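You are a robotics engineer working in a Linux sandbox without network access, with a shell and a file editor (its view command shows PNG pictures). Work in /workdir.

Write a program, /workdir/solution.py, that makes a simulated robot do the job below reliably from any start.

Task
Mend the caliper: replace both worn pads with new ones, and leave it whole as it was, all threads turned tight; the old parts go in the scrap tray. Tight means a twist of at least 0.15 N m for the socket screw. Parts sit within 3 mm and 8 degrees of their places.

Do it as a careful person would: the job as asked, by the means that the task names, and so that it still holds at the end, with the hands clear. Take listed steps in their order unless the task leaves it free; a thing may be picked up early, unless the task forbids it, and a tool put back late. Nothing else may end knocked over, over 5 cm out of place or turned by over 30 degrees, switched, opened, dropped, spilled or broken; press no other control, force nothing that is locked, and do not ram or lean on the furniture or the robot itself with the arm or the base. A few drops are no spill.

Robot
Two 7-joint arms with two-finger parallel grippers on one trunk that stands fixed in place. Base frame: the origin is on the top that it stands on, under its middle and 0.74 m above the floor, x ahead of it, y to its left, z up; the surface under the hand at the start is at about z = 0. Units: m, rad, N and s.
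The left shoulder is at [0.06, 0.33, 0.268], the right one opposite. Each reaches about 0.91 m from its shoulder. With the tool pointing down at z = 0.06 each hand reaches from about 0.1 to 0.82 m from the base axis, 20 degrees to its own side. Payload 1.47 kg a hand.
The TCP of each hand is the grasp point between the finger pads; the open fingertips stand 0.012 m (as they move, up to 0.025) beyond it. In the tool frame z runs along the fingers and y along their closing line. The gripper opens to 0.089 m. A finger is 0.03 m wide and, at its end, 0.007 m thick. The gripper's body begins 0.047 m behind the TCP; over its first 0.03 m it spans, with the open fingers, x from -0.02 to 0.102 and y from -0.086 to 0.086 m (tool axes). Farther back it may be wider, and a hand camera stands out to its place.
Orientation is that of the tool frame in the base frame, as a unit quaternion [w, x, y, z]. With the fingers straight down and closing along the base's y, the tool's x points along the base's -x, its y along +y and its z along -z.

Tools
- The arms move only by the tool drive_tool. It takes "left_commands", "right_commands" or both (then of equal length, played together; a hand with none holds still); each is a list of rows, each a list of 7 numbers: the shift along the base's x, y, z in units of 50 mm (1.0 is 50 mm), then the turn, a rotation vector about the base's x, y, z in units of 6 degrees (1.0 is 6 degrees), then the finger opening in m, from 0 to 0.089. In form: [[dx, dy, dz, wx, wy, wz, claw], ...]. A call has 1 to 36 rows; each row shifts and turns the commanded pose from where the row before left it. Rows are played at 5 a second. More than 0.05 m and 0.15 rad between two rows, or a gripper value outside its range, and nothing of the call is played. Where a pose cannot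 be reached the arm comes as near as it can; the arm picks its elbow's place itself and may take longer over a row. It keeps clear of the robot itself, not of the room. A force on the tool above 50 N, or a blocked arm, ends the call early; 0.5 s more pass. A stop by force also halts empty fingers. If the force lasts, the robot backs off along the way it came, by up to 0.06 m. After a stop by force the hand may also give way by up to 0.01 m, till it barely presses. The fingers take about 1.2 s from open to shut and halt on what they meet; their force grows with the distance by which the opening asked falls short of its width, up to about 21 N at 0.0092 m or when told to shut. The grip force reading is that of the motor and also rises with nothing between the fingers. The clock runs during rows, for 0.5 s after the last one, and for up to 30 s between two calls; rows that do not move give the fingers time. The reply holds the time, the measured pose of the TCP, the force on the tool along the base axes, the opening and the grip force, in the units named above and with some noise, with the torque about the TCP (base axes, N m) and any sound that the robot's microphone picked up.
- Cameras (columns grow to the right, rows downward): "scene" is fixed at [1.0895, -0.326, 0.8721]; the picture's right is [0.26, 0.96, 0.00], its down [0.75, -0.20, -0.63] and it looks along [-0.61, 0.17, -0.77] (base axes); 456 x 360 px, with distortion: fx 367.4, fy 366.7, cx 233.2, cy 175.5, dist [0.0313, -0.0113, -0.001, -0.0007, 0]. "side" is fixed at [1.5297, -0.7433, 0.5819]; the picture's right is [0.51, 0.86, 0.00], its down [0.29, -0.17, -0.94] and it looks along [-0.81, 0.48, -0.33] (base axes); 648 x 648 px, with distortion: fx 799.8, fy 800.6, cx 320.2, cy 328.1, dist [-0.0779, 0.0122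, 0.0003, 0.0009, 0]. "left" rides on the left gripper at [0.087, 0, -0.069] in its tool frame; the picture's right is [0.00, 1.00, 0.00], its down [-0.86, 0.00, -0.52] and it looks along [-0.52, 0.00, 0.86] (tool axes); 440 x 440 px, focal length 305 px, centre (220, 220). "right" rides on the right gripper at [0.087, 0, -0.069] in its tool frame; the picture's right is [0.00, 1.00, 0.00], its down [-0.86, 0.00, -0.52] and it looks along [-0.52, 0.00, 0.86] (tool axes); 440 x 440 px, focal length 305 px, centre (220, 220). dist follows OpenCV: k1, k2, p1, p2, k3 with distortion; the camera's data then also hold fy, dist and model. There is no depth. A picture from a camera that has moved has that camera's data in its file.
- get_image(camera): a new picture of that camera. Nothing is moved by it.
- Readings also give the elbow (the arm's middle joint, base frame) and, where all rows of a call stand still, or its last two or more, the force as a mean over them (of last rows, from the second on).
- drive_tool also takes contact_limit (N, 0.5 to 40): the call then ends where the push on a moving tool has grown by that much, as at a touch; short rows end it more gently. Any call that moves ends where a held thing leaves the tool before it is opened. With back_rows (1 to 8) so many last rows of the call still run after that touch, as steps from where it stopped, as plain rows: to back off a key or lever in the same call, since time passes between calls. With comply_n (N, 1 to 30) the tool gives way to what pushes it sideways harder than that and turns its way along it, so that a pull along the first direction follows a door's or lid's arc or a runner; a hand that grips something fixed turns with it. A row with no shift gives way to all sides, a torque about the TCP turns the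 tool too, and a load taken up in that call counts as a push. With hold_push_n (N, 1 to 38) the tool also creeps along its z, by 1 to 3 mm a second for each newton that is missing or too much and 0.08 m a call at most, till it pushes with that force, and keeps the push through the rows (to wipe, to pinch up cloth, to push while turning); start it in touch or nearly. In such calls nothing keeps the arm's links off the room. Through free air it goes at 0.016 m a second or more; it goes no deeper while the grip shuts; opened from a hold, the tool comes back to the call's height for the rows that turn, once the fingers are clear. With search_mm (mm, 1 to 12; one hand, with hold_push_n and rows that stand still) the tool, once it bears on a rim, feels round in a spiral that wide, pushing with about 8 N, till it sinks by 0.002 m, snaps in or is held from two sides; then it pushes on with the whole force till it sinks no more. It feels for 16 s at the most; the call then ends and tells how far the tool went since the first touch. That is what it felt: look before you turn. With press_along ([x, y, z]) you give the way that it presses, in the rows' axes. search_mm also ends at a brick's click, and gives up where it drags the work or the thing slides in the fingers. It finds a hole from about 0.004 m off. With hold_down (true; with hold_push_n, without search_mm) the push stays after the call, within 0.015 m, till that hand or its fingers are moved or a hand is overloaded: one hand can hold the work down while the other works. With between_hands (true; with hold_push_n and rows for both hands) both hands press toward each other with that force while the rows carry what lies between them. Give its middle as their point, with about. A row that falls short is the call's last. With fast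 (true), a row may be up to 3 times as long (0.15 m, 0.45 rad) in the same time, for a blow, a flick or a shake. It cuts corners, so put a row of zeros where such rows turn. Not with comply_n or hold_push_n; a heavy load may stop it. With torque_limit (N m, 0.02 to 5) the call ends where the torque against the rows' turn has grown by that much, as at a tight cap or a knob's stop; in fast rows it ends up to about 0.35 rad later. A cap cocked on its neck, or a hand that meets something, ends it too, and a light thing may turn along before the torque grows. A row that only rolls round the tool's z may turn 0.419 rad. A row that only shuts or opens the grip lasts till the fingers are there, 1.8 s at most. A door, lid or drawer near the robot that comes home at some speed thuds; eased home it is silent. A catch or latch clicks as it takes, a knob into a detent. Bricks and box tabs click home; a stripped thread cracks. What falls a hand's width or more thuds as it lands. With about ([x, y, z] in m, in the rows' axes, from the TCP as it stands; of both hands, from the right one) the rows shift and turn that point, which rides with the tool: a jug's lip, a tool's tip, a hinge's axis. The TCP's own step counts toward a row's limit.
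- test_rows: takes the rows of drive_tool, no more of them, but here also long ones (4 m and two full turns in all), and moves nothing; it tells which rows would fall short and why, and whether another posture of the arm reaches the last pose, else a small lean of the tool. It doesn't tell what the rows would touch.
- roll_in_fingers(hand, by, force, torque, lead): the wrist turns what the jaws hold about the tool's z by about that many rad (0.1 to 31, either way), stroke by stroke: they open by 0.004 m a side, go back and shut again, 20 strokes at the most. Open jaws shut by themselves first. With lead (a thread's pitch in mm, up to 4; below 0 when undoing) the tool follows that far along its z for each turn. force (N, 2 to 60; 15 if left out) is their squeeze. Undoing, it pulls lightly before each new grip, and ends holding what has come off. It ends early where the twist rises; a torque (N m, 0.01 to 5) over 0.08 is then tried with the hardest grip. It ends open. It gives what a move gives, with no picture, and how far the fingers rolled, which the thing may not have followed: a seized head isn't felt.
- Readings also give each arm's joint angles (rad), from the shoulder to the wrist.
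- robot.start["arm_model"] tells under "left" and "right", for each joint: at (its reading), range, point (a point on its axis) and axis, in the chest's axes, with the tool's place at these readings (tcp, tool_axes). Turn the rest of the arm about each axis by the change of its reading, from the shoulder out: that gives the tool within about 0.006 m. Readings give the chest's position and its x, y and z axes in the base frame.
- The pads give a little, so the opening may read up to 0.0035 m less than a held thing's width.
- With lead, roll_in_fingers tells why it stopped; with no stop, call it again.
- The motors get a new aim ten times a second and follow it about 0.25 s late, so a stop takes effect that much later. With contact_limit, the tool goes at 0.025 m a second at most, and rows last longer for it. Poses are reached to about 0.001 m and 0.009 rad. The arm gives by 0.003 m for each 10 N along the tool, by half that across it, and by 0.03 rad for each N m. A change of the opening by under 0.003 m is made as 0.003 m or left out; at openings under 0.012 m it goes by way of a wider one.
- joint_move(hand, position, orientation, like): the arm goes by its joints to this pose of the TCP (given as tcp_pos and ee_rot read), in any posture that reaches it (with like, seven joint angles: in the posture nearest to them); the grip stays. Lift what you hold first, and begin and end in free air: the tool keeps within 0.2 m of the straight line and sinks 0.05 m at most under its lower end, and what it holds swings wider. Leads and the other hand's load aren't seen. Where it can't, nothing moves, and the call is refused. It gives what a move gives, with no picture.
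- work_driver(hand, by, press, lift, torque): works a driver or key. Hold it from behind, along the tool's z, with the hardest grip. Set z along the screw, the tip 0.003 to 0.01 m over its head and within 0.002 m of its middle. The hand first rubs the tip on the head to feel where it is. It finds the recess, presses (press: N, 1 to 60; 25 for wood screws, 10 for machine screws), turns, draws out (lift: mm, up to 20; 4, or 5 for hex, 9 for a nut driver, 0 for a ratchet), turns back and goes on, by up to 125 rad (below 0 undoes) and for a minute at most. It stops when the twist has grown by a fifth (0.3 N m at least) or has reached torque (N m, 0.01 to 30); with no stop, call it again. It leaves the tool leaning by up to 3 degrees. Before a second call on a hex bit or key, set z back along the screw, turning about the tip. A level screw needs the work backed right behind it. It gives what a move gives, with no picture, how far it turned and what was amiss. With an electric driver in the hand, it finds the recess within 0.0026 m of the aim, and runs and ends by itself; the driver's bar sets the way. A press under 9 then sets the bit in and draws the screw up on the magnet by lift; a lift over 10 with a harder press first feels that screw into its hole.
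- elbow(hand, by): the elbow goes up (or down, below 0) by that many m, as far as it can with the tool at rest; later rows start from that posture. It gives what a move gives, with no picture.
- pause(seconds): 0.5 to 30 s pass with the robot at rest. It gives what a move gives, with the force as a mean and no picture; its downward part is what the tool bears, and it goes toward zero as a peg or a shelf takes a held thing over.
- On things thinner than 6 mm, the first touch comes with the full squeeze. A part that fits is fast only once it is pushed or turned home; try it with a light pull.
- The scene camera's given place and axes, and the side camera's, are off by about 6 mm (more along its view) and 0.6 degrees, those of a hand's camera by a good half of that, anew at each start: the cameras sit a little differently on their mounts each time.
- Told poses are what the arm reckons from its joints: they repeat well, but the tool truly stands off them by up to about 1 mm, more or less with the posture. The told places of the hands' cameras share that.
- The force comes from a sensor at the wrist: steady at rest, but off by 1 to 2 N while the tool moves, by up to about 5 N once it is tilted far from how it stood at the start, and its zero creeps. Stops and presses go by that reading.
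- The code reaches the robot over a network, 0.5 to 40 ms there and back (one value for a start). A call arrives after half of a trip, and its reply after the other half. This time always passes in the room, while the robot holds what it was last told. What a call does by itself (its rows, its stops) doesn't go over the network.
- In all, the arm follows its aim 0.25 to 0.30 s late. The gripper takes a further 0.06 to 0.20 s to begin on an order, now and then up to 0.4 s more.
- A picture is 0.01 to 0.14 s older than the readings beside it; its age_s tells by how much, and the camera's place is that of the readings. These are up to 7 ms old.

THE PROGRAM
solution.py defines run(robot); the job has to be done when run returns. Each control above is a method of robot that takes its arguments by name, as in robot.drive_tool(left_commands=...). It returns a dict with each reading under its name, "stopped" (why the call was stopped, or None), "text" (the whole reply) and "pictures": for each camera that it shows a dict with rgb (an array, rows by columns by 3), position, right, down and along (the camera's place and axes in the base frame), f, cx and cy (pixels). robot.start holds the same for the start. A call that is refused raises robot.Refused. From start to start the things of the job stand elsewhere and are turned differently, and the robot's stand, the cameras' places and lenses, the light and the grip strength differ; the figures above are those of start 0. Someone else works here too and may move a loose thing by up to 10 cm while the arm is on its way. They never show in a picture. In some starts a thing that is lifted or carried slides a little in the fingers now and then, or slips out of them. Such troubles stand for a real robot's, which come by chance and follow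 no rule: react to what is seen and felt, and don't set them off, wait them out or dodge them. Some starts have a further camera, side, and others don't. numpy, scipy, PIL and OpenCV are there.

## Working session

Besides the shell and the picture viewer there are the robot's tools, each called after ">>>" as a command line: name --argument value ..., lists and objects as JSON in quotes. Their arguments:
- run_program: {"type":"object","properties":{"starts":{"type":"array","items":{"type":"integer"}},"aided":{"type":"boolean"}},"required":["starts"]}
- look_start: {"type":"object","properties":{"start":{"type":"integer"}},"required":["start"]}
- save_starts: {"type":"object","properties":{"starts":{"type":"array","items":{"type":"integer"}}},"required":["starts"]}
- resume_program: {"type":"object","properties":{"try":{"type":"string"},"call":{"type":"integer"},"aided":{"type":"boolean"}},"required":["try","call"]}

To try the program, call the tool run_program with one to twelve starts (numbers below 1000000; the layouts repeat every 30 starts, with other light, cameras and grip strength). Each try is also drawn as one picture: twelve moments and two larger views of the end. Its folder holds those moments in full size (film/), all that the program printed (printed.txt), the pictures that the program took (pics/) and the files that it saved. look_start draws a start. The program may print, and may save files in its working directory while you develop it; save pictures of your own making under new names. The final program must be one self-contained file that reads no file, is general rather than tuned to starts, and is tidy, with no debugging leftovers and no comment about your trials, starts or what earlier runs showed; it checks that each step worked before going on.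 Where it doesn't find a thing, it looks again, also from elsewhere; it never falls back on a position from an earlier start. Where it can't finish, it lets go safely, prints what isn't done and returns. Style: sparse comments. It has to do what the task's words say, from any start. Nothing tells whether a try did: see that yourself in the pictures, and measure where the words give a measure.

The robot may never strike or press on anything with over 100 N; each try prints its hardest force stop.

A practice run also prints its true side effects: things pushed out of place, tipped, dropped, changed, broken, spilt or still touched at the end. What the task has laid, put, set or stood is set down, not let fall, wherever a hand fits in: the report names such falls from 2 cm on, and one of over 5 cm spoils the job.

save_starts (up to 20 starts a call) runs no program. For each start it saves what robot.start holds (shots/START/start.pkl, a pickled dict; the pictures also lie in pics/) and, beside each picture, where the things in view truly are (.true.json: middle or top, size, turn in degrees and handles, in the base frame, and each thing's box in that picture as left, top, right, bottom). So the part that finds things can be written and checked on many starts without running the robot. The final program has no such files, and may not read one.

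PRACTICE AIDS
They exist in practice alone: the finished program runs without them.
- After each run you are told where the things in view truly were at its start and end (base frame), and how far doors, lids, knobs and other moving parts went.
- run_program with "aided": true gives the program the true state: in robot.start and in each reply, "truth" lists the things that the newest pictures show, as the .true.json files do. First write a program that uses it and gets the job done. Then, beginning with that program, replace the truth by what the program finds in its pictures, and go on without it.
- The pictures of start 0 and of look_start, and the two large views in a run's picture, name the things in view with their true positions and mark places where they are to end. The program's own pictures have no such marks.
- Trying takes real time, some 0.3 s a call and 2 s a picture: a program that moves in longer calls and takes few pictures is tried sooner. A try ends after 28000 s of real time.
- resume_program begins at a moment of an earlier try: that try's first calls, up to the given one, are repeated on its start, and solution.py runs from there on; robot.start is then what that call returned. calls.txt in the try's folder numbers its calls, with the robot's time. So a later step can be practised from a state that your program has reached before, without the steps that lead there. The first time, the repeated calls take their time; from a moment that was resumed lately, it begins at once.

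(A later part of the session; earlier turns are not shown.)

```bash
cd /workdir && cp -r src src_v8 && python3 build.py final && cp solution.py final_v2.py && cat src/50_bench.py src/60_handling.py | head -c 29500
```

```text
1890 lines

# ---------------------------------------------------------------- finding things and getting about

class Thing:
    def __init__(self, name, shape, T, base=None):
        self.name, self.shape, self.pose, self.base = name, shape, T, base
        self.lost = False
        self.seats = [(base, inv(base.pose) @ T)] if base else []

    def root(self):
        return self.base.root() if self.base else self


def filled(shape, part, seats):
    for T in seats:
        shape = shape.joined(part, T)
    return shape


# how each thing looks at the start: shape, then the tint, height and width of its boldest patch, and its symmetry
FIRST_LOOKS = {
    'caliper': (CALIPER.joined(filled(BAR, SCREW, SCREWS_IN_BAR), BAR_SEAT), 'red', 0.08, 0.16, 180),
    'leaflet': (LEAFLET, 'red', 0.1, 0.3, 360),
    'tray': (TRAY, 'orange', 0.01, 0.17, 90),
    'holder': (HOLDER.joined(KEY, KEY_IN_HOLDER), 'yellow', 0.092, 0.05, 360),
    'rack': (filled(RACK, NEW_PAD, PADS_IN_RACK), 'blue', 0.05, 0.09, 360),
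}
CAMERA_IN_TOOL = pose((0.087, 0, -0.069), turn(Y * -0.545) @ turn(Z * np.pi / 2))


class Bench:
    """What is known of the things on the bench, and the ways to look at them and to move among them."""

    def __init__(self, robot):
        self.robot = robot
        self.arms = [Arm(robot, side) for side in ('left', 'right')]
        self.things, self.far, self.near = {}, [], []
        self.held, self.hold, self.grasp = None, None, None

    def add(self, name, shape, T, base=None):
        self.things[name] = Thing(name, shape, base.pose @ T if base else T, base)
        return self.things[name]

    def shift(self, thing, T):
        """Gives a thing a new pose; what sits in it goes along."""
        for other in self.things.values():
            if other.base is thing:
                self.shift(other, T @ inv(thing.pose) @ other.pose)
        thing.pose = T

    def boxes(self, *skip):
        """The boxes of all things but those to skip, the held one where the hand has it."""
        if self.held:
            self.held.pose = self.arm.pose @ self.hold
        return [b for t in self.things.values() if t not in skip and not t.lost for b in placed(t.pose, t.shape.boxes)]

    def obstacles(self):
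        leaflet, bar = self.things.get('leaflet'), self.things.get('bar')
        wide = placed(leaflet.pose, leaflet.shape.boxes) if leaflet else [box(215, 1100, -900, 900, 0, 270)]
        heads = placed(bar.pose, LOOSE_HEADS) if bar and not bar.base and bar is not self.held else []
        # a key that has slipped out may still stand in a screw
        standing = [b for t in self.things.values() if t.lost and t.shape is KEY for b in placed(t.pose, KEY.boxes)]
        return self.boxes(self.held, leaflet) + grown(wide, 0.008) + heads + grown(standing, 0.025) + [BENCH]

    def gap(self, hands, links):
        """The least gap between balls of the hand or the arm and what stands around them."""
        around = self.obstacles() + TRUNK + [OTHER_ARM[self.arm.side]]
        return min(clearance(np.vstack([hands, links]), around), clearance(hands, ARM_BASES))

    def room(self, postures, opening, loaded=False):
        """The least gap round the arm in any of the postures."""
        hand = hand_balls(opening)
        if loaded and self.held:
            load = at(self.hold, self.held.shape.edges[::3, :3])
            hand = np.vstack([hand, np.c_[load, np.full(len(load), 0.004)]])
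        tools, links = zip(*map(self.arm.link_balls, postures))
        return self.gap(np.vstack([balls_at(T, hand) for T in tools]), np.vstack(links))

    def stations(self, T, joints):
        """Poses over T, each with its posture, from which a swing may start or at which it may end."""
        found = [(0, T, joints)]
        inward = (self.arm.shoulder - T[:3, 3]) * [1, 1, 0]
        for rise in (0.04, 0.08, 0.13, 0.2, 0.29):
            for pull in (0, 0.4, 0.8):
                A = pose(Z * rise + inward / norm(inward) * rise * pull) @ T
                posture = self.arm.posture(A, joints, 3.0)
                if posture is not None:
                    found.append((rise, A, posture))
                    break
        return found

    def path(self, A, first, B, last, straight):
        """Poses to pass and postures from A to B, by the joints or on the straight line. None if the arm can't follow."""
        postures = np.linspace(first, last, 16 if straight else 24)
        poses = [self.arm.chain(joints)[0] for joints in postures]
        if not straight:
            return ([A, B], postures) if min(T[2, 3] for T in poses) > min(A[2, 3], B[2, 3]) - 0.04 else None
        poses, postures = [pose(p, T[:3, :3]) for p, T in zip(np.linspace(A[:3, 3], B[:3, 3], 16), poses)], [first]
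        for T in poses[1:]:
            postures.append(self.arm.posture(T, postures[-1], 3.05))
            if postures[-1] is None or abs(postures[-1][6] - postures[-2][6]) > 1:
                return None
        return [A] + poses[1:-1] + [B], np.vstack([postures, np.linspace(postures[-1], last, 5)[1:]])

    def route(self, T, opening):
        """A clear way from over the hand to over T: its poses and its last posture. None if there is none."""
        arm = self.arm
        goal = arm.posture(T, roll=2.9)
        if goal is None or self.room([goal], opening) < -0.004:
            return None
        if np.abs(goal - arm.joints).max() < 0.3 and self.room(np.linspace(arm.joints, goal, 4)[1:], opening, True) > 0:
            return [arm.aim], None
        best = np.clip(self.room([arm.joints, goal], opening, True), -0.015, 0) - 0.002, None
        ways = itertools.product(self.stations(arm.aim, arm.joints), self.stations(T, goal), {False, bool(self.held)})
        for (_, A, first), (_, B, last), straight in sorted(ways, key=lambda way: way[0][0] + way[1][0] - 0.2 * way[2]):
            path = self.path(A, first, B, last, straight)
            if path:
                room = self.room(np.vstack([path[1], (arm.joints + first) / 2, (last + goal) / 2]), opening, True)
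                if room > best[0] + 0.001:
                    best = room, (path[0], last)
                if room > 0.012:
                    break
        return best[1]

    def travel(self, T, claw=None, route=None):
        """Takes the hand to T through free air: up, across and down, and slowly if it carries something."""
        arm = self.arm
        route = route or self.route(T, max(arm.opening, claw or 0))
        if route is None:
            raise Trouble('there is no clear way for the arm')
        poses, last = route
        if poses[0] is not arm.aim:
            arm.move(poses[0])
            self.check_move()
        trace('travel', bool(self.held), len(poses))
        if len(poses) > 2:
            arm.follow(poses[1:])
            self.check_move()
        if len(poses) == 2 or len(poses) > 2 and np.abs(arm.joints - last).max() > 0.12:
            arm.jump(poses[-1], last)
            self.check_move()
        if poses[-1] is not T or claw not in (None, arm.claw):
            arm.move(T, claw=claw)
            self.check_move()
        if norm(arm.pose[:3, 3] - T[:3, 3]) > 0.008:
            arm.aim = arm.pose
            raise Trouble('the arm fell short of its place')

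    def approach(self, T, by, claw=None):
        """Moves straight to T if that is close, else travels to the pose by first."""
        gap = gap_between(self.arm.aim, T)
        if norm(gap[:2]) > 0.04 or abs(gap[2]) > 0.07 or norm(gap[3:]) > 0.25:
            self.travel(by, claw)
        if norm(gap_between(self.arm.aim, T) / spread_of(1, 1, 1, 1, 1, 1)) > 1:
            self.arm.move(T)
            self.check_move()

    def rise(self, height, step=0.035):
        """Takes the hand straight up to that height, if it is lower."""
        if height > self.arm.aim[2, 3]:
            self.arm.move(raised(self.arm.aim, height - self.arm.aim[2, 3]), step)
            self.check_move()

    def lose(self, part, reason):
        part.base, part.lost = None, True
        raise Trouble(f'the {part.name} {reason}')

    def check_hold(self):
        arm, part = self.arm, self.held
        if part and (arm.opening < max(self.grasp.width - 0.0045, MM) or 'left the tool' in (arm.stopped or '')):
            part.pose, self.held = arm.pose @ self.hold, None
            self.lose(part, 'has slipped out of the fingers')

    def check_move(self):
        self.check_hold()
        if self.arm.stopped:
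            raise Trouble(f'the arm was stopped: {self.arm.stopped}')

    def look(self, target, distance, avoid=()):
        """A picture of a point from that distance, from a bearing unlike those of the views to avoid."""
        choices = []
        for yaw, tilt in itertools.product(rad(np.arange(0, 360, 30)), rad((0, 15, 30, -15))):
            T = flat(0, 0, yaw) @ DOWN @ spin(Y * tilt)
            camera = T @ CAMERA_IN_TOOL
            T = pose(target - at(camera, np.array([0, -0.12, 1]) * distance)) @ T
            joints = self.arm.posture(T)
            if joints is not None:
                alike = sum(max(camera[:3, 0] @ view.camera[:3, 0], 0) for view in avoid)
                choices.append((0.3 * np.abs(joints - self.arm.joints).max() + abs(tilt - 0.3) + 2 * alike, T, joints))
        for _, T, joints in sorted(choices, key=lambda choice: choice[0]):
            route = self.room([joints], self.arm.opening, True) > 0.015 and self.route(T, self.arm.opening)
            if route:
                self.travel(T, route=route)
                return self.arm.view()
        return None

    def fixed_views(self):
        names = [name for name in self.robot.start['pictures'] if name not in ('left', 'right')]
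        return [View(self.robot.get_image(camera=name)['pictures'][name]) for name in names]

    def guesses(self, name, views):
        """Poses on the bench that a thing may have, each with its score, the best first."""
        shape, tint, height, width, period = FIRST_LOOKS[name]
        step = max(0.009, width / 18)
        region = (self.things['caliper'].pose[:2, 3], 0.55) if self.things else ((0.6, 0), 0.8)
        found = []
        for x, y in likely_spots(views, tint, height, width, *region):
            _, T = scan(shape, yawed(flat(x, y, 0), np.arange(0, period, 12)),
                        grid(X, Y, max(0.045, width * 0.45), step), views, blur=step)
            found.append(scan(shape, yawed(T, np.arange(-9, 10, 3)), grid(X, Y, 0.016, 0.004), views, blur=0.006))
        return sorted(found, key=lambda pair: -pair[0])

    def find_caliper(self):
        """Finds the caliper, picks the arm for it and parks the other one."""
        self.far = [View(picture) for picture in self.robot.start['pictures'].values()]
        for self.arm in self.arms:
            self.rise(0.42)
        score, T = self.guesses('caliper', self.far)[0]
        if score < 0.55:
            for self.arm in self.arms:
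                self.far += filter(None, [self.look(np.array([0.45, self.arm.shoulder[1] * 0.8, 0]), 0.55)])
                self.park()
            self.far += self.fixed_views()
            score, T = self.guesses('caliper', self.far)[0]
        if score < 0.4:
            raise Trouble('the caliper is not to be seen')
        self.add('caliper', CALIPER, T)
        self.arm, worker = sorted(self.arms, key=lambda arm: -norm(arm.shoulder - T[:3, 3]))
        self.park()
        self.arm = worker

    def overviews(self):
        """Yields the sets of views to search in: first those at hand, then more from round the caliper."""
        for k, (x, y) in enumerate(((0, 0), (0.27, 0), (-0.27, 0), (0, 0.27), (0, -0.27), (0.3, 0.25), (-0.3, -0.25))):
            if k >= len(self.near):
                self.near.append(self.look(at(self.things['caliper'].pose, (x, y, 0)), 0.55, [*filter(None, self.near)]))
                self.far += self.fixed_views() if k == 0 else []
            if k == len(self.near) - 1:
                yield [*filter(None, self.near)]
                yield [*filter(None, self.near)] + self.far

    def find_leaflet(self):
        for views in self.overviews():
            score, T = self.guesses('leaflet', views)[0]
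            trace('leaflet', len(views), score, T[:2, 3], np.degrees(yaw_of(T)))
            if score > 0.6:
                return self.add('leaflet', LEAFLET, T)
        raise Trouble('the leaflet is not to be seen')

    def find(self, name):
        """Tries the likely places of a thing, each with a look from close by."""
        shape, tried = FIRST_LOOKS[name][0], []
        for views in self.overviews():
            for score, T in self.guesses(name, views):
                if score < 0.5 or any(norm(T[:3, 3] - other) < 0.05 for other in tried):
                    continue
                tried.append(T[:3, 3])
                view = self.look(T[:3, 3], 0.33)
                if view:
                    _, T = search(shape, yawed(T, np.arange(0, 360, 10)), [view], 0.06, self.boxes())
                    ways = [search(shape, [way], [view], 0.024, self.boxes())[1] for way in yawed(T, (0, 180))]
                    fits = [sight(shape, way, view, STANDING, self.boxes()) for way in ways]
                    T, share = max(fits, key=lambda fit: fit[1])
                    trace('find', name, len(views), score, tried[-1], [round(float(f[1]), 2) for f in fits], T[:2, 3], np.degrees(yaw_of(T)))
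                    if share > 0.55:
                        return self.add(name, shape, T)
        raise Trouble(f'the {name} is not to be seen')

    def park(self):
        side = np.sign(self.arm.shoulder[1])
        T = flat(0.2, side * 0.64, np.pi + side * 1.15, 0.45) @ DOWN
        if norm(self.arm.pose[:3, 3] - T[:3, 3]) > 0.2:
            self.arm.jump(T, self.arm.posture(T))
            self.check_move()

    def calibrate(self):
        """Finds how the hand camera sits on its mount, from views of the caliper all round."""
        caliper, arm = self.things['caliper'], self.arm
        heading = np.arctan2(*(caliper.pose[:3, 3] - arm.shoulder)[1::-1])
        for height in (0.24, 0.22):
            way = 1 if arm.joints[6] * arm.axes[6, 2] > 0 else -1
            poses = [pose(caliper.pose[:3, 3]) @ flat(0, 0, heading) @ flat(0, y, np.pi + way * angle, height) @ DOWN
                     for y, angle in ((-0.04, 2.1), (0.04, 0.7), (-0.04, -0.7), (0.04, -2.1))]
            self.travel(poses[0])
            views = [arm.view()]
            for T in poses[1:]:
                steps = arm.roll(arm.aim, gap_between(arm.aim, T)[5])
                arm.play(steps + arm.leg(steps[-1][0], T) + [(T, arm.claw)])
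                self.check_move()
                views.append(arm.view())
            result = mount_from(FIRST_LOOKS['caliper'][0], caliper.pose, views)
            if result:
                arm.mount, caliper.pose = result
                return
        raise Trouble('the hand camera could not be gauged')

# ---------------------------------------------------------------- picking and placing

Grip = namedtuple('Grip', 'tool point width claw cost')
HOVER, NEAR = 0.09, 0.032
IN_PLACE = spread_of(1.5, 1.5, 0.4, 0.1, 0.1, 0.7)
FUMBLES = np.array([(0, 0, 0), (0, 0, 0), (1, 0, 0), (-1, 0, 0), (0, 1, 0), (0, -1, 0),
                    (1, 1, 0), (-1, -1, 0), (1, -1, 0), (-1, 1, 0)]) * 1.2 * MM


def grips(height, closing, width, depth, leans, cost=0.0):
    """Grips round a point on a part's z, closing along its 'x' or 'y', leaning about the closing line."""
    found = []
    for flip, lean in itertools.product((0, np.pi), sorted({s * rad(a) for a in leans for s in (-1, 1)})):
        tip = (depth - 4 * abs(np.sin(lean))) * MM
        tool = (flat(0, 0, flip + (closing == 'x') * np.pi / 2, height * MM) @ DOWN @ spin(Y * lean)
                @ pose((0.0108 * np.sin(lean), 0, tip - tip_at(width * MM))))
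        found.append(Grip(tool, Z * height * MM, width * MM, (width + 9) * MM, cost + abs(lean) + 2 * lean ** 2))
    return found


PAD_GRIPS = grips(61, 'x', 30, 6.5, (0, 10, 20, 30, 45)) + grips(62, 'y', 5, 6.5, (0, 8, 15, 23, 32, 42), 0.6)
GRIPS = {
    BAR: grips(13, 'x', 24, 8, (0, 10, 20)),
    SPRING: grips(11, 'x', 35, 7, (0, 10, 20, 45)) + grips(12, 'y', 10.5, 6.5, (0, 10), 0.6),
    WORN_PAD: PAD_GRIPS,
    NEW_PAD: PAD_GRIPS,
    # leaning one way, the handle hides the shaft from the camera
    KEY: [grip._replace(cost=grip.cost + (grip.tool[2, 0] > 0.1)) for grip in grips(85, 'y', 18, 21, (0, 10, 20))],
    SCREW: grips(4, 'x', 13, 3, (0, 10, 20)) + grips(4, 'y', 13, 3, (0, 10, 20)),
}


def over(T, height):
    """The tool pose T drawn back upward, square to its closing line."""
    way = Z - T[:3, 1] * T[2, 1]
    return pose(way / norm(way) * height) @ T


def grip_balls(grip):
    return np.vstack([hand_balls(grip.claw), hand_balls(grip.width + MM)])


def from_above(tools, grip):
    """For which of the tool poses the hand points downward and is clear of the bench."""
    balls, ups = grip_balls(grip), np.asarray(tools)[..., 2, :]
    return (ups[..., 2] < -0.4) & ((ups[..., :3] @ balls[:, :3].T - balls[:, 3]).min(-1) > -ups[..., 3])


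class Handler(Bench):
    """Takes parts and sets them down, looking before each touch."""

    def locate(self, thing, view):
        """Finds a thing again in a fresh picture, and looks further if it has been moved. True if it had been."""
        before = thing.pose
        if thing.name == 'caliper':
            T, share = sight(thing.shape, before, view, IN_PLACE, self.boxes(thing))
            trace('locate caliper', share, gap_between(before, T))
            if share > 0.4:
                self.shift(thing, T)
            return False
        carried = [t for t in self.things.values() if t.base is thing and t.shape is not WORN_PAD]
        shape, others = thing.shape, self.boxes(thing, *carried)
        for part in carried:
            shape = shape.joined(part.shape, inv(before) @ part.pose)
        T, share = sight(shape, before, view, STANDING, others)
        trace('locate', thing.name, share, gap_between(before, T))
        views = [view]
        while share < 0.55:
            turns = np.arange(-40, 41, 8) if len(views) < 3 else np.arange(0, 360, 8)
            _, T = search(shape, yawed(before, turns), views[-2:], 0.125, others)
            T, share = refine(shape, T, views[-1:], STANDING, others)
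            trace('searched', thing.name, share, gap_between(before, T))
            if share < 0.55:
                self.rise(0.2)
                view = self.look(before[:3, 3], 0.33, views) if len(views) < 4 else None
                if view is None and thing.shape in GRIPS:
                    self.lose(thing, 'is not where it was')
                if view is None:
                    raise Trouble(f'the {thing.name} is not to be found')
                views.append(view)
        for twin in self.things.values():
            if twin is not thing and twin.shape is thing.shape and norm((twin.pose - T)[:3, 3]) < 0.01:
                twin.pose = before
        self.shift(thing, T)
        moved = gap_between(before, T)
        return norm(moved[:3]) > 0.025 or norm(moved[3:]) > 0.2

    def reaches(self, T, grip):
        """How awkward it is to come down to the tool pose T with this grip; None if that can't be done."""
        low = self.arm.posture(T) if from_above(T, grip) else None
        high = None if low is None else self.arm.posture(over(T, HOVER), low)
        if high is None:
            return None
        hands = np.vstack([balls_at(over(T, h), grip_balls(grip)) for h in (0, 0.008, 0.02, 0.045, HOVER)])
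        if self.gap(hands, np.vstack([self.arm.link_balls(joints)[1] for joints in (low, high)])) < 0:
            return None
        both = np.array([low, high])
        strains = [0.95 - both[:, 3].min(), 2 * (both[:, 3].max() - 2.75), np.abs(both[:, 4]).max() - 1,
                   -0.6 - both[:, 5].min(), -1.5 * (T[2, 0] + 0.2)]
        return 0.05 * low[6] ** 2 + np.maximum(strains, 0).sum()

    def plan(self, part, places, choice):
        """The best grip that suits the part where it is and at one of the places (cost, pose), with that place."""
        start, best, patience = part.pose, (np.inf, None, None), 200
        poses, pairs = np.reshape([T for _, T in places], (-1, 4, 4)), []
        for grip in choice:
            effort = 0 if part is self.held else self.reaches(start @ grip.tool, grip)
            if effort is not None:
                pairs += [(grip.cost + effort + cost + 0.5 * max(T[2] @ grip.tool[:, 2] - grip.tool[2, 2], 0), grip, T)
                          for cost, T in itertools.compress(places, from_above(poses @ grip.tool, grip))]
        for cost, grip, T in sorted(pairs, key=lambda pair: pair[0]):
            patience -= best[1] is not None
            if cost >= best[0] or not patience:
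                break
            part.pose = T
            effort = self.reaches(T @ grip.tool, grip)
            if effort is not None and cost + effort < best[0]:
                best = cost + effort, grip, T
        part.pose = start
        return best[1:]

    def inspect(self, part, view):
        """Finds a part in a fresh picture. True if it is not where it was thought to be."""
        if part.base is None:
            return self.locate(part, view)
        if self.locate(part.root(), view):
            return True
        T, share = sight(part.shape, part.pose, view, spread_of(1.2, 1.2, 0.5, 1, 0.5, 1), self.boxes(part))
        trace('inspect', part.name, share, gap_between(part.pose, T))
        if share < 0.3:
            self.lose(part, 'is not in its place')
        if share > 0.45:
            part.pose = T
        return False

    def take(self, part, places, choice=None):
        """Picks a part up with a grip that suits one of the places, and gives that place."""
        arm, choice = self.arm, GRIPS[part.shape] if choice is None else choice
        for _ in range(5):
            grip, place = self.plan(part, places(), choice)
            if grip is None:
                raise Trouble(f'no grip suits the {part.name}')
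            trace('take', part.name, grip.width, np.round(grip.tool[:3, 2], 2), place[:3, 3])
            self.travel(over(part.pose @ grip.tool, HOVER), grip.claw)
            for height in (HOVER,) if part.root().name == 'caliper' else (HOVER, NEAR):
                T = part.pose @ grip.tool
                if height < HOVER:
                    self.approach(over(T, height), over(T, HOVER), grip.claw)
                if self.inspect(part, arm.view()):
                    break
            else:
                if self.pinch(part.pose @ grip.tool, grip):
                    self.lift(part, grip)
                    return place
                choice = [other._replace(cost=other.cost + 0.6 * (other is grip)) for other in choice]
            self.rise(T[2, 3] + HOVER)
        self.lose(part, 'could not be gripped')

    def pinch(self, T, grip):
        """Comes down to the tool pose T and shuts the fingers. True if they then stand at the grip's width."""
        arm = self.arm
        self.approach(over(T, NEAR), over(T, HOVER), grip.claw)
        arm.settle(over(T, NEAR), Z * 0.02, 0.6 * MM)
        there = arm.move(T, 0.004, contact_limit=7)
        if not there and norm(gap_between(arm.pose, T)[:3]) < 1.8 * MM:
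            there = arm.move(over(arm.pose, MM))
        if there and arm.grip(0) and -0.004 < arm.opening - grip.width < 0.002:
            return True
        trace('missed', arm.stopped, arm.opening, gap_between(arm.pose, T), arm.force)
        arm.grip(grip.claw)
        arm.move(over(T, NEAR))
        return False

    def lift(self, part, grip):
        arm = self.arm
        seen = inv(arm.pose) @ part.pose
        slide = gap_between(inv(grip.tool), seen)
        self.held, self.hold, self.grasp = part, nudged(inv(grip.tool), slide * [1, 0, 1, 0, 1, 0]), grip
        trace('gripped', arm.opening, slide, arm.force)
        if part.shape is KEY and 0.85 < part.pose[2, 2] < 0.997:
            key = arm.aim @ self.hold
            arm.move(nudged(key, np.r_[Z * MM, np.cross(key[:3, 2], Z)]) @ inv(self.hold), 0.003, contact_limit=8)
        start = arm.aim
        if not arm.move(raised(start, 0.028), 0.004, contact_limit=12):
            trace('lift stopped', arm.stopped, arm.force)
            self.check_hold()
            arm.move(start, 0.004, contact_limit=12)
            self.release(part.base)
            raise Stuck(f'the {part.name} does not come free')
        part.base = None
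        arm.move(raised(start, HOVER if part.shape in (WORN_PAD, NEW_PAD) else 0.052), 0.021)
        self.check_move()

    def gauge(self, view):
        """Looks whether the part has slid in the fingers, and if so how it lies now. True if it has swung far."""
        arm, part, point = self.arm, self.held, self.grasp.point
        T = arm.pose @ self.hold
        across = arm.pose[:3, 1]
        along = np.cross(across, Z) / norm(np.cross(across, Z))
        axes = pose(at(T, point), np.c_[along, across, np.cross(along, across)])
        fitted, share = refine(part.shape, T, [view], spread_of(0.4, 0.3, 1.5, 0.4, 1, 0.4), axes=axes)
        to_beat = share + 0.08
        slides = np.vstack([grid(along, Z, 0.0075, 0.75 * MM) - Z * z for z in (0.003, 0.018)[:1 + (part.shape is KEY)]])
        for swing in sorted(range(-80, 81, 4), key=abs):
            if share > 0.74 or swing == -16 and share > 0.58:
                break
            _, slid = scan(part.shape, [axes @ spin(Y * rad(swing)) @ inv(axes) @ T], slides, [view], blur=0.5 * MM)
            slid, better = refine(part.shape, slid, [view], spread_of(1.5, 0.5, 1.5, 0.7, 2, 0.7), axes=axes)
            if better > to_beat:
                trace('gauge wide', swing, share, better, gap_between(T, slid))
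                fitted, share, to_beat = slid, better, better + 0.03
        swung = norm(gap_between(T, fitted)[3:]) > 0.09
        change = gap_between(inv(axes) @ T, inv(axes) @ fitted)
        trace('gauge', part.name, share, change, arm.opening)
        doubt = spread_of(1.5, 1.5, 1.5, 1.5, 1.2, 1.5) * (0.6 if part.shape is KEY else 1)
        if share > 0.4 and (np.abs(change) > doubt).any():
            trace('SLID')
            self.hold = inv(arm.pose) @ fitted
        return share > 0.4 and swung

    def tool_for(self, target):
        """The tool pose that brings the held part to target, if the arm has room there."""
        T = target @ inv(self.hold)
        joints = self.arm.posture(T, roll=2.9)
        if joints is None or self.room([joints], self.arm.opening) < -0.002:
            raise Trouble(f'there is no room to set the {self.held.name} down as it is held')
        return T

    def lower(self, target, entry):
        """Brings the held part down to target by feel, from entry above it. Gives how far short it stopped."""
        arm = self.arm
        T = self.tool_for(target)
        self.approach(raised(T, entry), raised(T, entry + 0.012))
        arm.settle(raised(T, entry), self.hold[:3, 3], 0.45 * MM)
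        if self.held.shape is BAR and target[2, 3] > 0.1:
            # the loose screws tug at the bar as they find their holes, so it passes that height briskly
            arm.move(raised(T, 0.0035))
        marks = [(entry - 0.012, 0.0015), (0.006, 0.004), (-0.004, 0.001)] if entry > 0.025 else [(-0.004, 0.001)]
        steps, last = [], arm.aim
        for height, step in marks:
            steps += arm.leg(last, raised(T, height), step)
            last = raised(T, height)
        arm.play(steps, contact_limit=5)
        self.check_hold()
        short = (arm.pose @ self.hold)[2, 3] - target[2, 3]
        trace('lowered', self.held.name, short, arm.stopped, arm.force, gap_between(target, arm.pose @ self.hold))
        return short

    def release(self, base):
        arm, part = self.arm, self.held
        part.pose, part.base, self.held = arm.pose @ self.hold, base, None
        arm.grip(self.grasp.claw)
        arm.play(arm.leg(arm.aim, over(arm.aim, 0.02), 0.01) + arm.leg(over(arm.aim, 0.02), over(arm.aim, HOVER)))
        self.check_move()
        if base and base.shape is CALIPER:
            self.inspect(part, arm.view())

    def put(self, base, place, entry, slack):
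        """Sets the held part down at a place in base's frame, or on the bench if there is no base."""
        arm, part = self.arm, self.held
        part.seats[1:] = [(base, place)] if base else part.seats[1:]
        for attempt, offset in enumerate(FUMBLES * (2 if part.shape is KEY else 1)):
            for _ in range(3):
                self.travel(raised(self.tool_for(base.pose @ place if base else place), entry + 0.012))
                view = arm.view()
                swung = self.gauge(view)
                if base and base.shape is TRAY:
                    place, swung = pose(place[:3, 3], (inv(base.pose) @ arm.pose @ self.hold)[:3, :3]), False
                if not swung and not (base and self.locate(base, view)):
                    break
            target = (base.pose @ place if base else place) @ pose(offset)
            short = self.lower(target, entry)
            if short < slack and (not base or part.shape is BAR):
                self.hold = inv(arm.pose) @ raised(arm.pose @ self.hold, -short)
            if short < slack and (part.shape is not KEY or not base or attempt > 2 or not self.locate(base, arm.view())):
                return self.release(base)
            self.rise((target
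```

```bash
cd /workdir && cat src/50_bench.py src/60_handling.py | tail -c +29501; cat src/65_keeping.py
```

```text
 @ inv(self.hold))[2, 3] + entry + 0.012, 0.01)
        raise Trouble(f'the {part.name} does not go into its place')

# ---------------------------------------------------------------- parts that have gone astray

# pairs of faces to pinch: their middle (mm), the axis across them, their distance (mm) and a cost
PAD_FACES = [((0, 0, 61), 0, 30, 0.2), ((0, 0, 61), 1, 5, 0.5), ((0, 0, 34), 2, 68, 0),
             ((-33, 0, 26), 2, 52, 0.5), ((33, 0, 26), 2, 52, 0.5)]
FACES = {
    NEW_PAD: PAD_FACES + [((0, 9, 40), 0, 84, 0)],
    WORN_PAD: PAD_FACES,
    KEY: [((0, 0, 85), 0, 70, 0), ((0, 0, 85), 1, 18, 0), ((-22, 0, 85), 2, 20, 0.5), ((22, 0, 85), 2, 20, 0.5),
          ((0, 0, 55), 0, 6, 2), ((0, 0, 20), 0, 6, 3), ((0, 0, 20), 1, 6, 3)],
    SPRING: [((0, 0, 11), 0, 35, 0), ((0, -3, 16), 0, 35, 0.5), ((0, 3, 16), 0, 35, 0.5), ((0, 0, 12), 1, 10.5, 0.3),
             ((0, 0, 0.4), 0, 80, 0.3), ((0, 0, 9), 2, 18, 1), ((-32, 0, 0.4), 1, 13, 2), ((32, 0, 0.4), 1, 13, 2)],
    BAR: [((0, y, 10), 0, 24, abs(y) / 40) for y in (0, -25, 25)] + [((0, 0, 10), 2, 19.5, 0.3)],
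    SCREW: [((0, 0, 4), 0, 13, 0), ((0, 0, 4), 1, 13, 0), ((0, 0, -15), 0, 8, 3), ((0, 0, -15), 1, 8, 3)],
}
# the ways to lie, in degrees from upright, and the angles to let go at on the way back to upright, the best first
RESTS = {NEW_PAD: (-15, -90, 90), WORN_PAD: (-90, 90), KEY: (86, 180), SPRING: (0, 90, 180), BAR: (0, 90, 180),
         SCREW: (83, 180)}
STOPS = {NEW_PAD: (-90, -50, -18, 90), WORN_PAD: (-90, 90), KEY: (86, -86, 60, -60),
         SPRING: (18, -18, 90, -90, 115, -115), BAR: (35, -35, 122, -122), SCREW: (83, -83, 120, -120)}


class Keeper(Handler):
    """Finds parts that were dropped or knocked, and gives each part a safe place."""

    def free_places(self, part, angle=0, wide=False):
        """Clear places, each with a cost, for a part tipped by angle or, with None, as it is.

        They lie among the things or, if wide, also between them and the robot, so surely on the bench."""
        centre, cell = self.things['caliper'].pose[:3, 3] * [1, 1, 0], 0.005

        def cells(points):
            return np.clip((points - centre)[..., :2] / cell + 150, 0, 299).astype(np.int32)

        prints = [cells(at(B, CORNERS * half)) for B, half in self.boxes(part)]
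        bench = cv2.convexHull(np.vstack(prints + [cells(arm.shoulder) for arm in self.arms if wide]))
        free = cv2.dilate(cv2.fillConvexPoly(np.zeros((300, 300), np.uint8), bench, 1), np.ones((7, 7)))
        for corners in prints + [cells(at(B, CORNERS * half)) for B, half in TRUNK + ARM_BASES]:
            cv2.fillConvexPoly(free, cv2.convexHull(corners), 0)
        gaps = cv2.distanceTransform(free, cv2.DIST_L2, 5) * cell
        spots, places = centre + grid(X, Y, 0.4, 0.02), []
        rest = part.shape.resting(part.pose if angle is None else flat(0, 0, yaw_of(part.pose)) @ part.shape.lying(angle))
        for swing in rad(np.arange(-180, 180, 30)):
            T = flat(0, 0, swing) @ rest
            under = cells(spots[:, None] + at(T, part.shape.edges[::4, :3]))
            gap = gaps[under[..., 1], under[..., 0]].min(1)
            costs = norm(spots - centre, axis=1) + 12 * np.maximum(0.05 - gap, 0) + 0.05 * abs(swing)
            places += [(costs[k], pose(spots[k]) @ T) for k in np.argsort(costs)[:25] if gap[k] > 0.015]
        return places

    def tray_places(self, tilts):
        """Ways to rest a pad on its lower edge in the tray, tilted so far that it lies down gently."""
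        tray = self.things['tray']
        others = [at(t.pose, t.shape.middle) for t in self.things.values() if t.base is tray]
        places = []
        for quarter, face, tilt, back in itertools.product(range(4), (0, 1), tilts, (-0.068, -0.034, 0)):
            foot = tray.pose @ flat(0, 0, quarter * np.pi / 2, 0.004) @ pose((0, back, 0))
            middle = at(foot, Y * 0.034)
            stacked = any(norm((middle - other)[:2]) < 0.062 for other in others)
            T = foot @ pose(Z * (0.003 + 0.003 * (1 - face) + 0.01 * stacked)) @ spin(X * -rad(tilt))
            cost = max(56 - tilt, 0) / 40 + 0.5 * stacked + 0.4 * (back == -0.034)
            places.append((cost, T @ flat(0, 0, face * np.pi)))
        return places

    def pad_seats(self, pad, base, seats):
        """Those of the seats in base that hold no other pad."""
        pads = [t for t in self.things.values() if t.shape in (NEW_PAD, WORN_PAD) and t is not pad and t.base is base]
        return [seat for seat in seats if all(norm((base.pose @ seat - t.pose)[:3, 3]) > 0.025 for t in pads)]

    def homes(self, part):
        """Where a part may wait: places (cost, pose) by the thing that takes it there, or None for the bench."""
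        caliper, tray, holder, rack = (self.things[name] for name in ('caliper', 'tray', 'holder', 'rack'))
        if part.shape is WORN_PAD:
            return {tray: self.tray_places((90, 75, 56, 40, 20))}
        if part.shape is KEY:
            angles = np.arange(0, 360, 30)
            costs = 1.5 * (angles % 180 > 0) + np.abs(np.sin(rad(angles)))
            return {holder: list(zip(costs, yawed(holder.pose @ KEY_IN_HOLDER, angles)))}
        if part.shape is SCREW:
            return {caliper: [(0, T) for T in yawed(caliper.pose @ part.seats[0][1], np.arange(0, 360, 30))]}
        if part.shape is NEW_PAD:
            slots = PADS_IN_RACK + [spin(Z * np.pi) @ T for T in PADS_IN_RACK]
            return {base: [(0, base.pose @ T) for T in self.pad_seats(part, base, seats)]
                    for base, seats in ((caliper, NEW_PAD_SEATS), (rack, slots))}
        return {None: self.free_places(part)[::4]}

    def stops(self, part):
        """Places to lay a part down another way round, best where the hand can then lean in from its top end."""
        places = []
        for k, angle in enumerate(STOPS[part.shape] + (None,)):
            for cost, T in self.free_places(part, angle, True)[::7]:
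                top, heading = at(T, np.array(FACES[part.shape][0][0]) * MM), np.arctan2(T[1, 2], T[0, 2])
                tool = flat(*top[:2], heading, 0.03) @ DOWN @ spin(Y * rad(58)) @ pose(Z * -0.02)
                if part is self.held or norm(gap_between(part.pose, T) / spread_of(100, 100, 50, 55, 55, 55)) > 1:
                    cramped = self.reaches(tool, GRIPS[part.shape][0]) is None
                    places.append((cost + 6 + 3 * k + 2 * cramped, T))
        return places + [(cost + 2, raised(T, 0.012)) for cost, T in places]

    def set_down(self, base, places):
        """Sets the held part down at the best of the places that its grip allows. True if there was one."""
        entry = 0.054 if base and base.shape is CALIPER else 0.037 if base else 0.02
        to_base = inv(base.pose) if base else np.eye(4)
        for _ in range(3):
            hold = self.hold
            place = self.plan(self.held, places, [self.grasp._replace(tool=inv(hold))])[1]
            if place is None:
                break
            try:
                self.put(base, to_base @ place, entry, 0.008 if base else 0.014)
                return True
            except Trouble as trouble:
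                trace('set_down', trouble)
                if not self.held:
                    raise
                self.rise(0.2, 0.01)
            if self.hold is hold:
                break
        return False

    def bring_home(self, part):
        """Sets the held part down where it may wait. If the grip does not allow that, it goes on the bench anyhow."""
        if not any(self.set_down(*home) for home in self.homes(part).items()):
            if not self.set_down(None, self.stops(part)):
                raise Trouble(f'there is no room to set the {part.name} down')
            part.lost = True

    def pinches(self, part):
        """Grips for a part however it lies: on each pair of its faces, as deep as the fingers get there."""
        found, obstacles = [], self.obstacles()
        for point, axis, width, cost in FACES[part.shape]:
            point, width = np.array(point) * MM, width * MM
            claw = min(width + 0.009, OPEN)
            for way, lean, aside in itertools.product((1, -1), rad((0, -15, 15, -30, 30, -42, 42, -54, 54, -64, 64)),
                                                      (0, -7, 7, -11, 11, -13.5, 13.5)):
                y = way * part.pose[:3, axis]
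                if abs(y[2]) > 0.75:
                    break
                x = np.cross(y, -Z) / norm(np.cross(y, -Z))
                tips = pose(at(part.pose, point), np.c_[x, y, np.cross(x, y)]) @ spin(Y * lean) @ pose(X * aside * MM)
                depths = (depth for depth in (8, 5, 3, 1.5, 0) if clearance(
                    balls_at(tips @ pose(Z * (depth * MM - tip_at(claw))), hand_balls(claw)), obstacles) > 0.4 * MM)
                for depth in itertools.islice(depths, 2):
                    tool = inv(part.pose) @ tips @ pose(Z * (depth * MM - tip_at(width)))
                    effort = cost + 0.15 * (8 - depth) + 0.003 * aside ** 2 + 0.3 * abs(lean)
                    found.append(Grip(tool, point, width, claw, effort))
        return found

    def ground(self, points):
        """How high the known things reach over each point."""
        boxes = self.boxes(self.things['leaflet'])
        local, halves = in_boxes(boxes, points)
        tops = np.array([B[2, 3] + np.abs(B[2, :3]) @ half for B, half in boxes])
        return ((np.abs(local[:, :2]) < halves[:, :2]).all(1) * tops[:, None]).max(0)

    def spot(self, part, centre, span, views):
        """The best fit of a part in one of its seats or lying near centre: its merit, edge share, pose and base."""
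        shape, others = part.shape, self.boxes()
        props = others + placed(self.things['bar'].pose, LOOSE_HEADS) * (shape is not BAR)
        twins = [b for t in self.things.values() if t.shape is shape and not t.lost for b in placed(t.pose, shape.boxes)]
        views = [view.without(grown(twins, MM)) for view in views]
        bare = [view.without(grown(others, 2 * MM)) for view in views]
        shifts = grid(X, Y, span, 0.006)
        shifts[:, 2] = self.ground(centre + shifts)
        starts, fits = [], [(0, 0, part.pose, None)]
        if norm((part.pose[:3, 3] - centre)[:2]) < 0.1:
            leans = [nudged(T, np.r_[0, 0, 0, lean]) for lean in grid(X, Y, 0.4, 0.2) if norm(lean) < 0.45
                     for T in yawed(part.pose, np.arange(0, 180, 15) if shape is KEY else (0, -15, 15))]
            falls = np.outer(np.arange(-0.03, part.pose[2, 3] + 0.003, 0.003), -Z)
            starts += [scan(shape, poses, falls, views, others, 4 * MM)[1] for poses in ([part.pose], leans)]

        def note(T, share, level, base=None):
            points = np.c_[at(T, shape.edges[:, :3]), np.zeros(len(shape.edges))]
            if base or clearance(points, others + [BENCH]) > -0.003 and (level or clearance(points, props) < 0.006):
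                score = scan(shape, [T], np.zeros((1, 3)), views, others, MM)[0]
                fits.append((score + share + 0.05 * bool(base) - 0.2 * (not level), share, T, base))

        for angle, on_bench in itertools.product(RESTS[shape], (True, False)):
            some = shifts[(shifts[:, 2] == 0) == on_bench]
            if len(some):
                poses = [T @ shape.lying(angle) for T in yawed(pose(centre), np.arange(0, 360, 12))]
                starts.append(scan(shape, poses, some, bare if on_bench else views, blur=4 * MM)[1])
                _, T = search(shape, starts[-1:], views, 0.006, others)
                note(*refine(shape, T, views, STANDING, others), on_bench)
        for start in starts:
            note(*climb(shape, start, views, others), False)
        for base, seat in part.seats:
            note(*refine(shape, base.pose @ seat, views, spread_of(1.5, 1.5, 0.7, 2, 0.7, 1.5), others), True, base)
        trace('spot', part.name, [(round(float(f[0]), 2), round(float(f[1]), 2)) for f in fits])
        return max(fits, key=lambda fit: fit[0])

    def views_of(self, point, distance):
        views = []
        for _ in range(3):
            views += filter(None, [self.look(point, distance, views)])
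        return views

    def hunt(self, part):
        """Looks for a lost part from several sides, first where it was last and then all round."""
        last, best = at(part.pose, part.shape.middle) * [1, 1, 0], (0.9, 0, None, None)
        self.arm.grip(OPEN)
        for shift in sorted(grid(X, Y, 0.18, 0.18), key=norm):
            merit, _, T, _ = self.spot(part, last + shift, 0.15, self.views_of(last + shift + Z * 0.03, 0.32))
            if merit > 0.75:
                middle = at(T, part.shape.middle)
                fit = self.spot(part, middle * [1, 1, 0], 0.084, self.views_of(middle, 0.22))
                best = max(best, fit, key=lambda fit: fit[0])
                trace('hunt', part.name, fit[0], fit[1], fit[3] and fit[3].name, at(fit[2], part.shape.middle), np.round(fit[2][:3, :3].T, 2).tolist())
            if best[0] > 1.25:
                break
        if best[2] is None:
            raise Trouble(f'the {part.name} is lost')
        part.pose, part.base, part.lost = best[2], best[3], False
        tray = self.things['tray']
        if part.shape is WORN_PAD and np.abs(at(inv(tray.pose) @ part.pose, part.shape.middle)).max() < 0.07:
            part.base = tray

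    def in_order(self, part):
        """Whether a thing is in a seat, or stands where the fingers can take it as usual."""
        if part.base or part.shape not in GRIPS:
            return True
        base, seat = part.seats[0]
        places = [(0, T) for T in yawed(base.pose @ seat, (0, 180))]
        return part.shape in (BAR, SPRING) and upright(part.pose) and self.plan(part, places, GRIPS[part.shape])[0]

    def restore(self, part):
        """Finds a part if it is lost and, grip by grip, stands it up where it may wait."""
        for _ in range(7):
            if part.lost:
                self.hunt(part)
            if part is not self.held:
                if self.in_order(part):
                    return
                self.take(part, lambda: sum(self.homes(part).values(), self.stops(part)), self.pinches(part))
                self.gauge(self.arm.view())
            self.bring_home(part)
        raise Trouble(f'the {part.name} could not be stood up again')

    def recover(self):
        """Sets down what the hand holds and puts all parts in order."""
        self.rise(np.clip(self.arm.aim[2, 3] + 0.08, 0.2, 0.31), 0.01)
        for part in sorted(self.things.values(), key=lambda part: part is not self.held):
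            self.restore(part)
```

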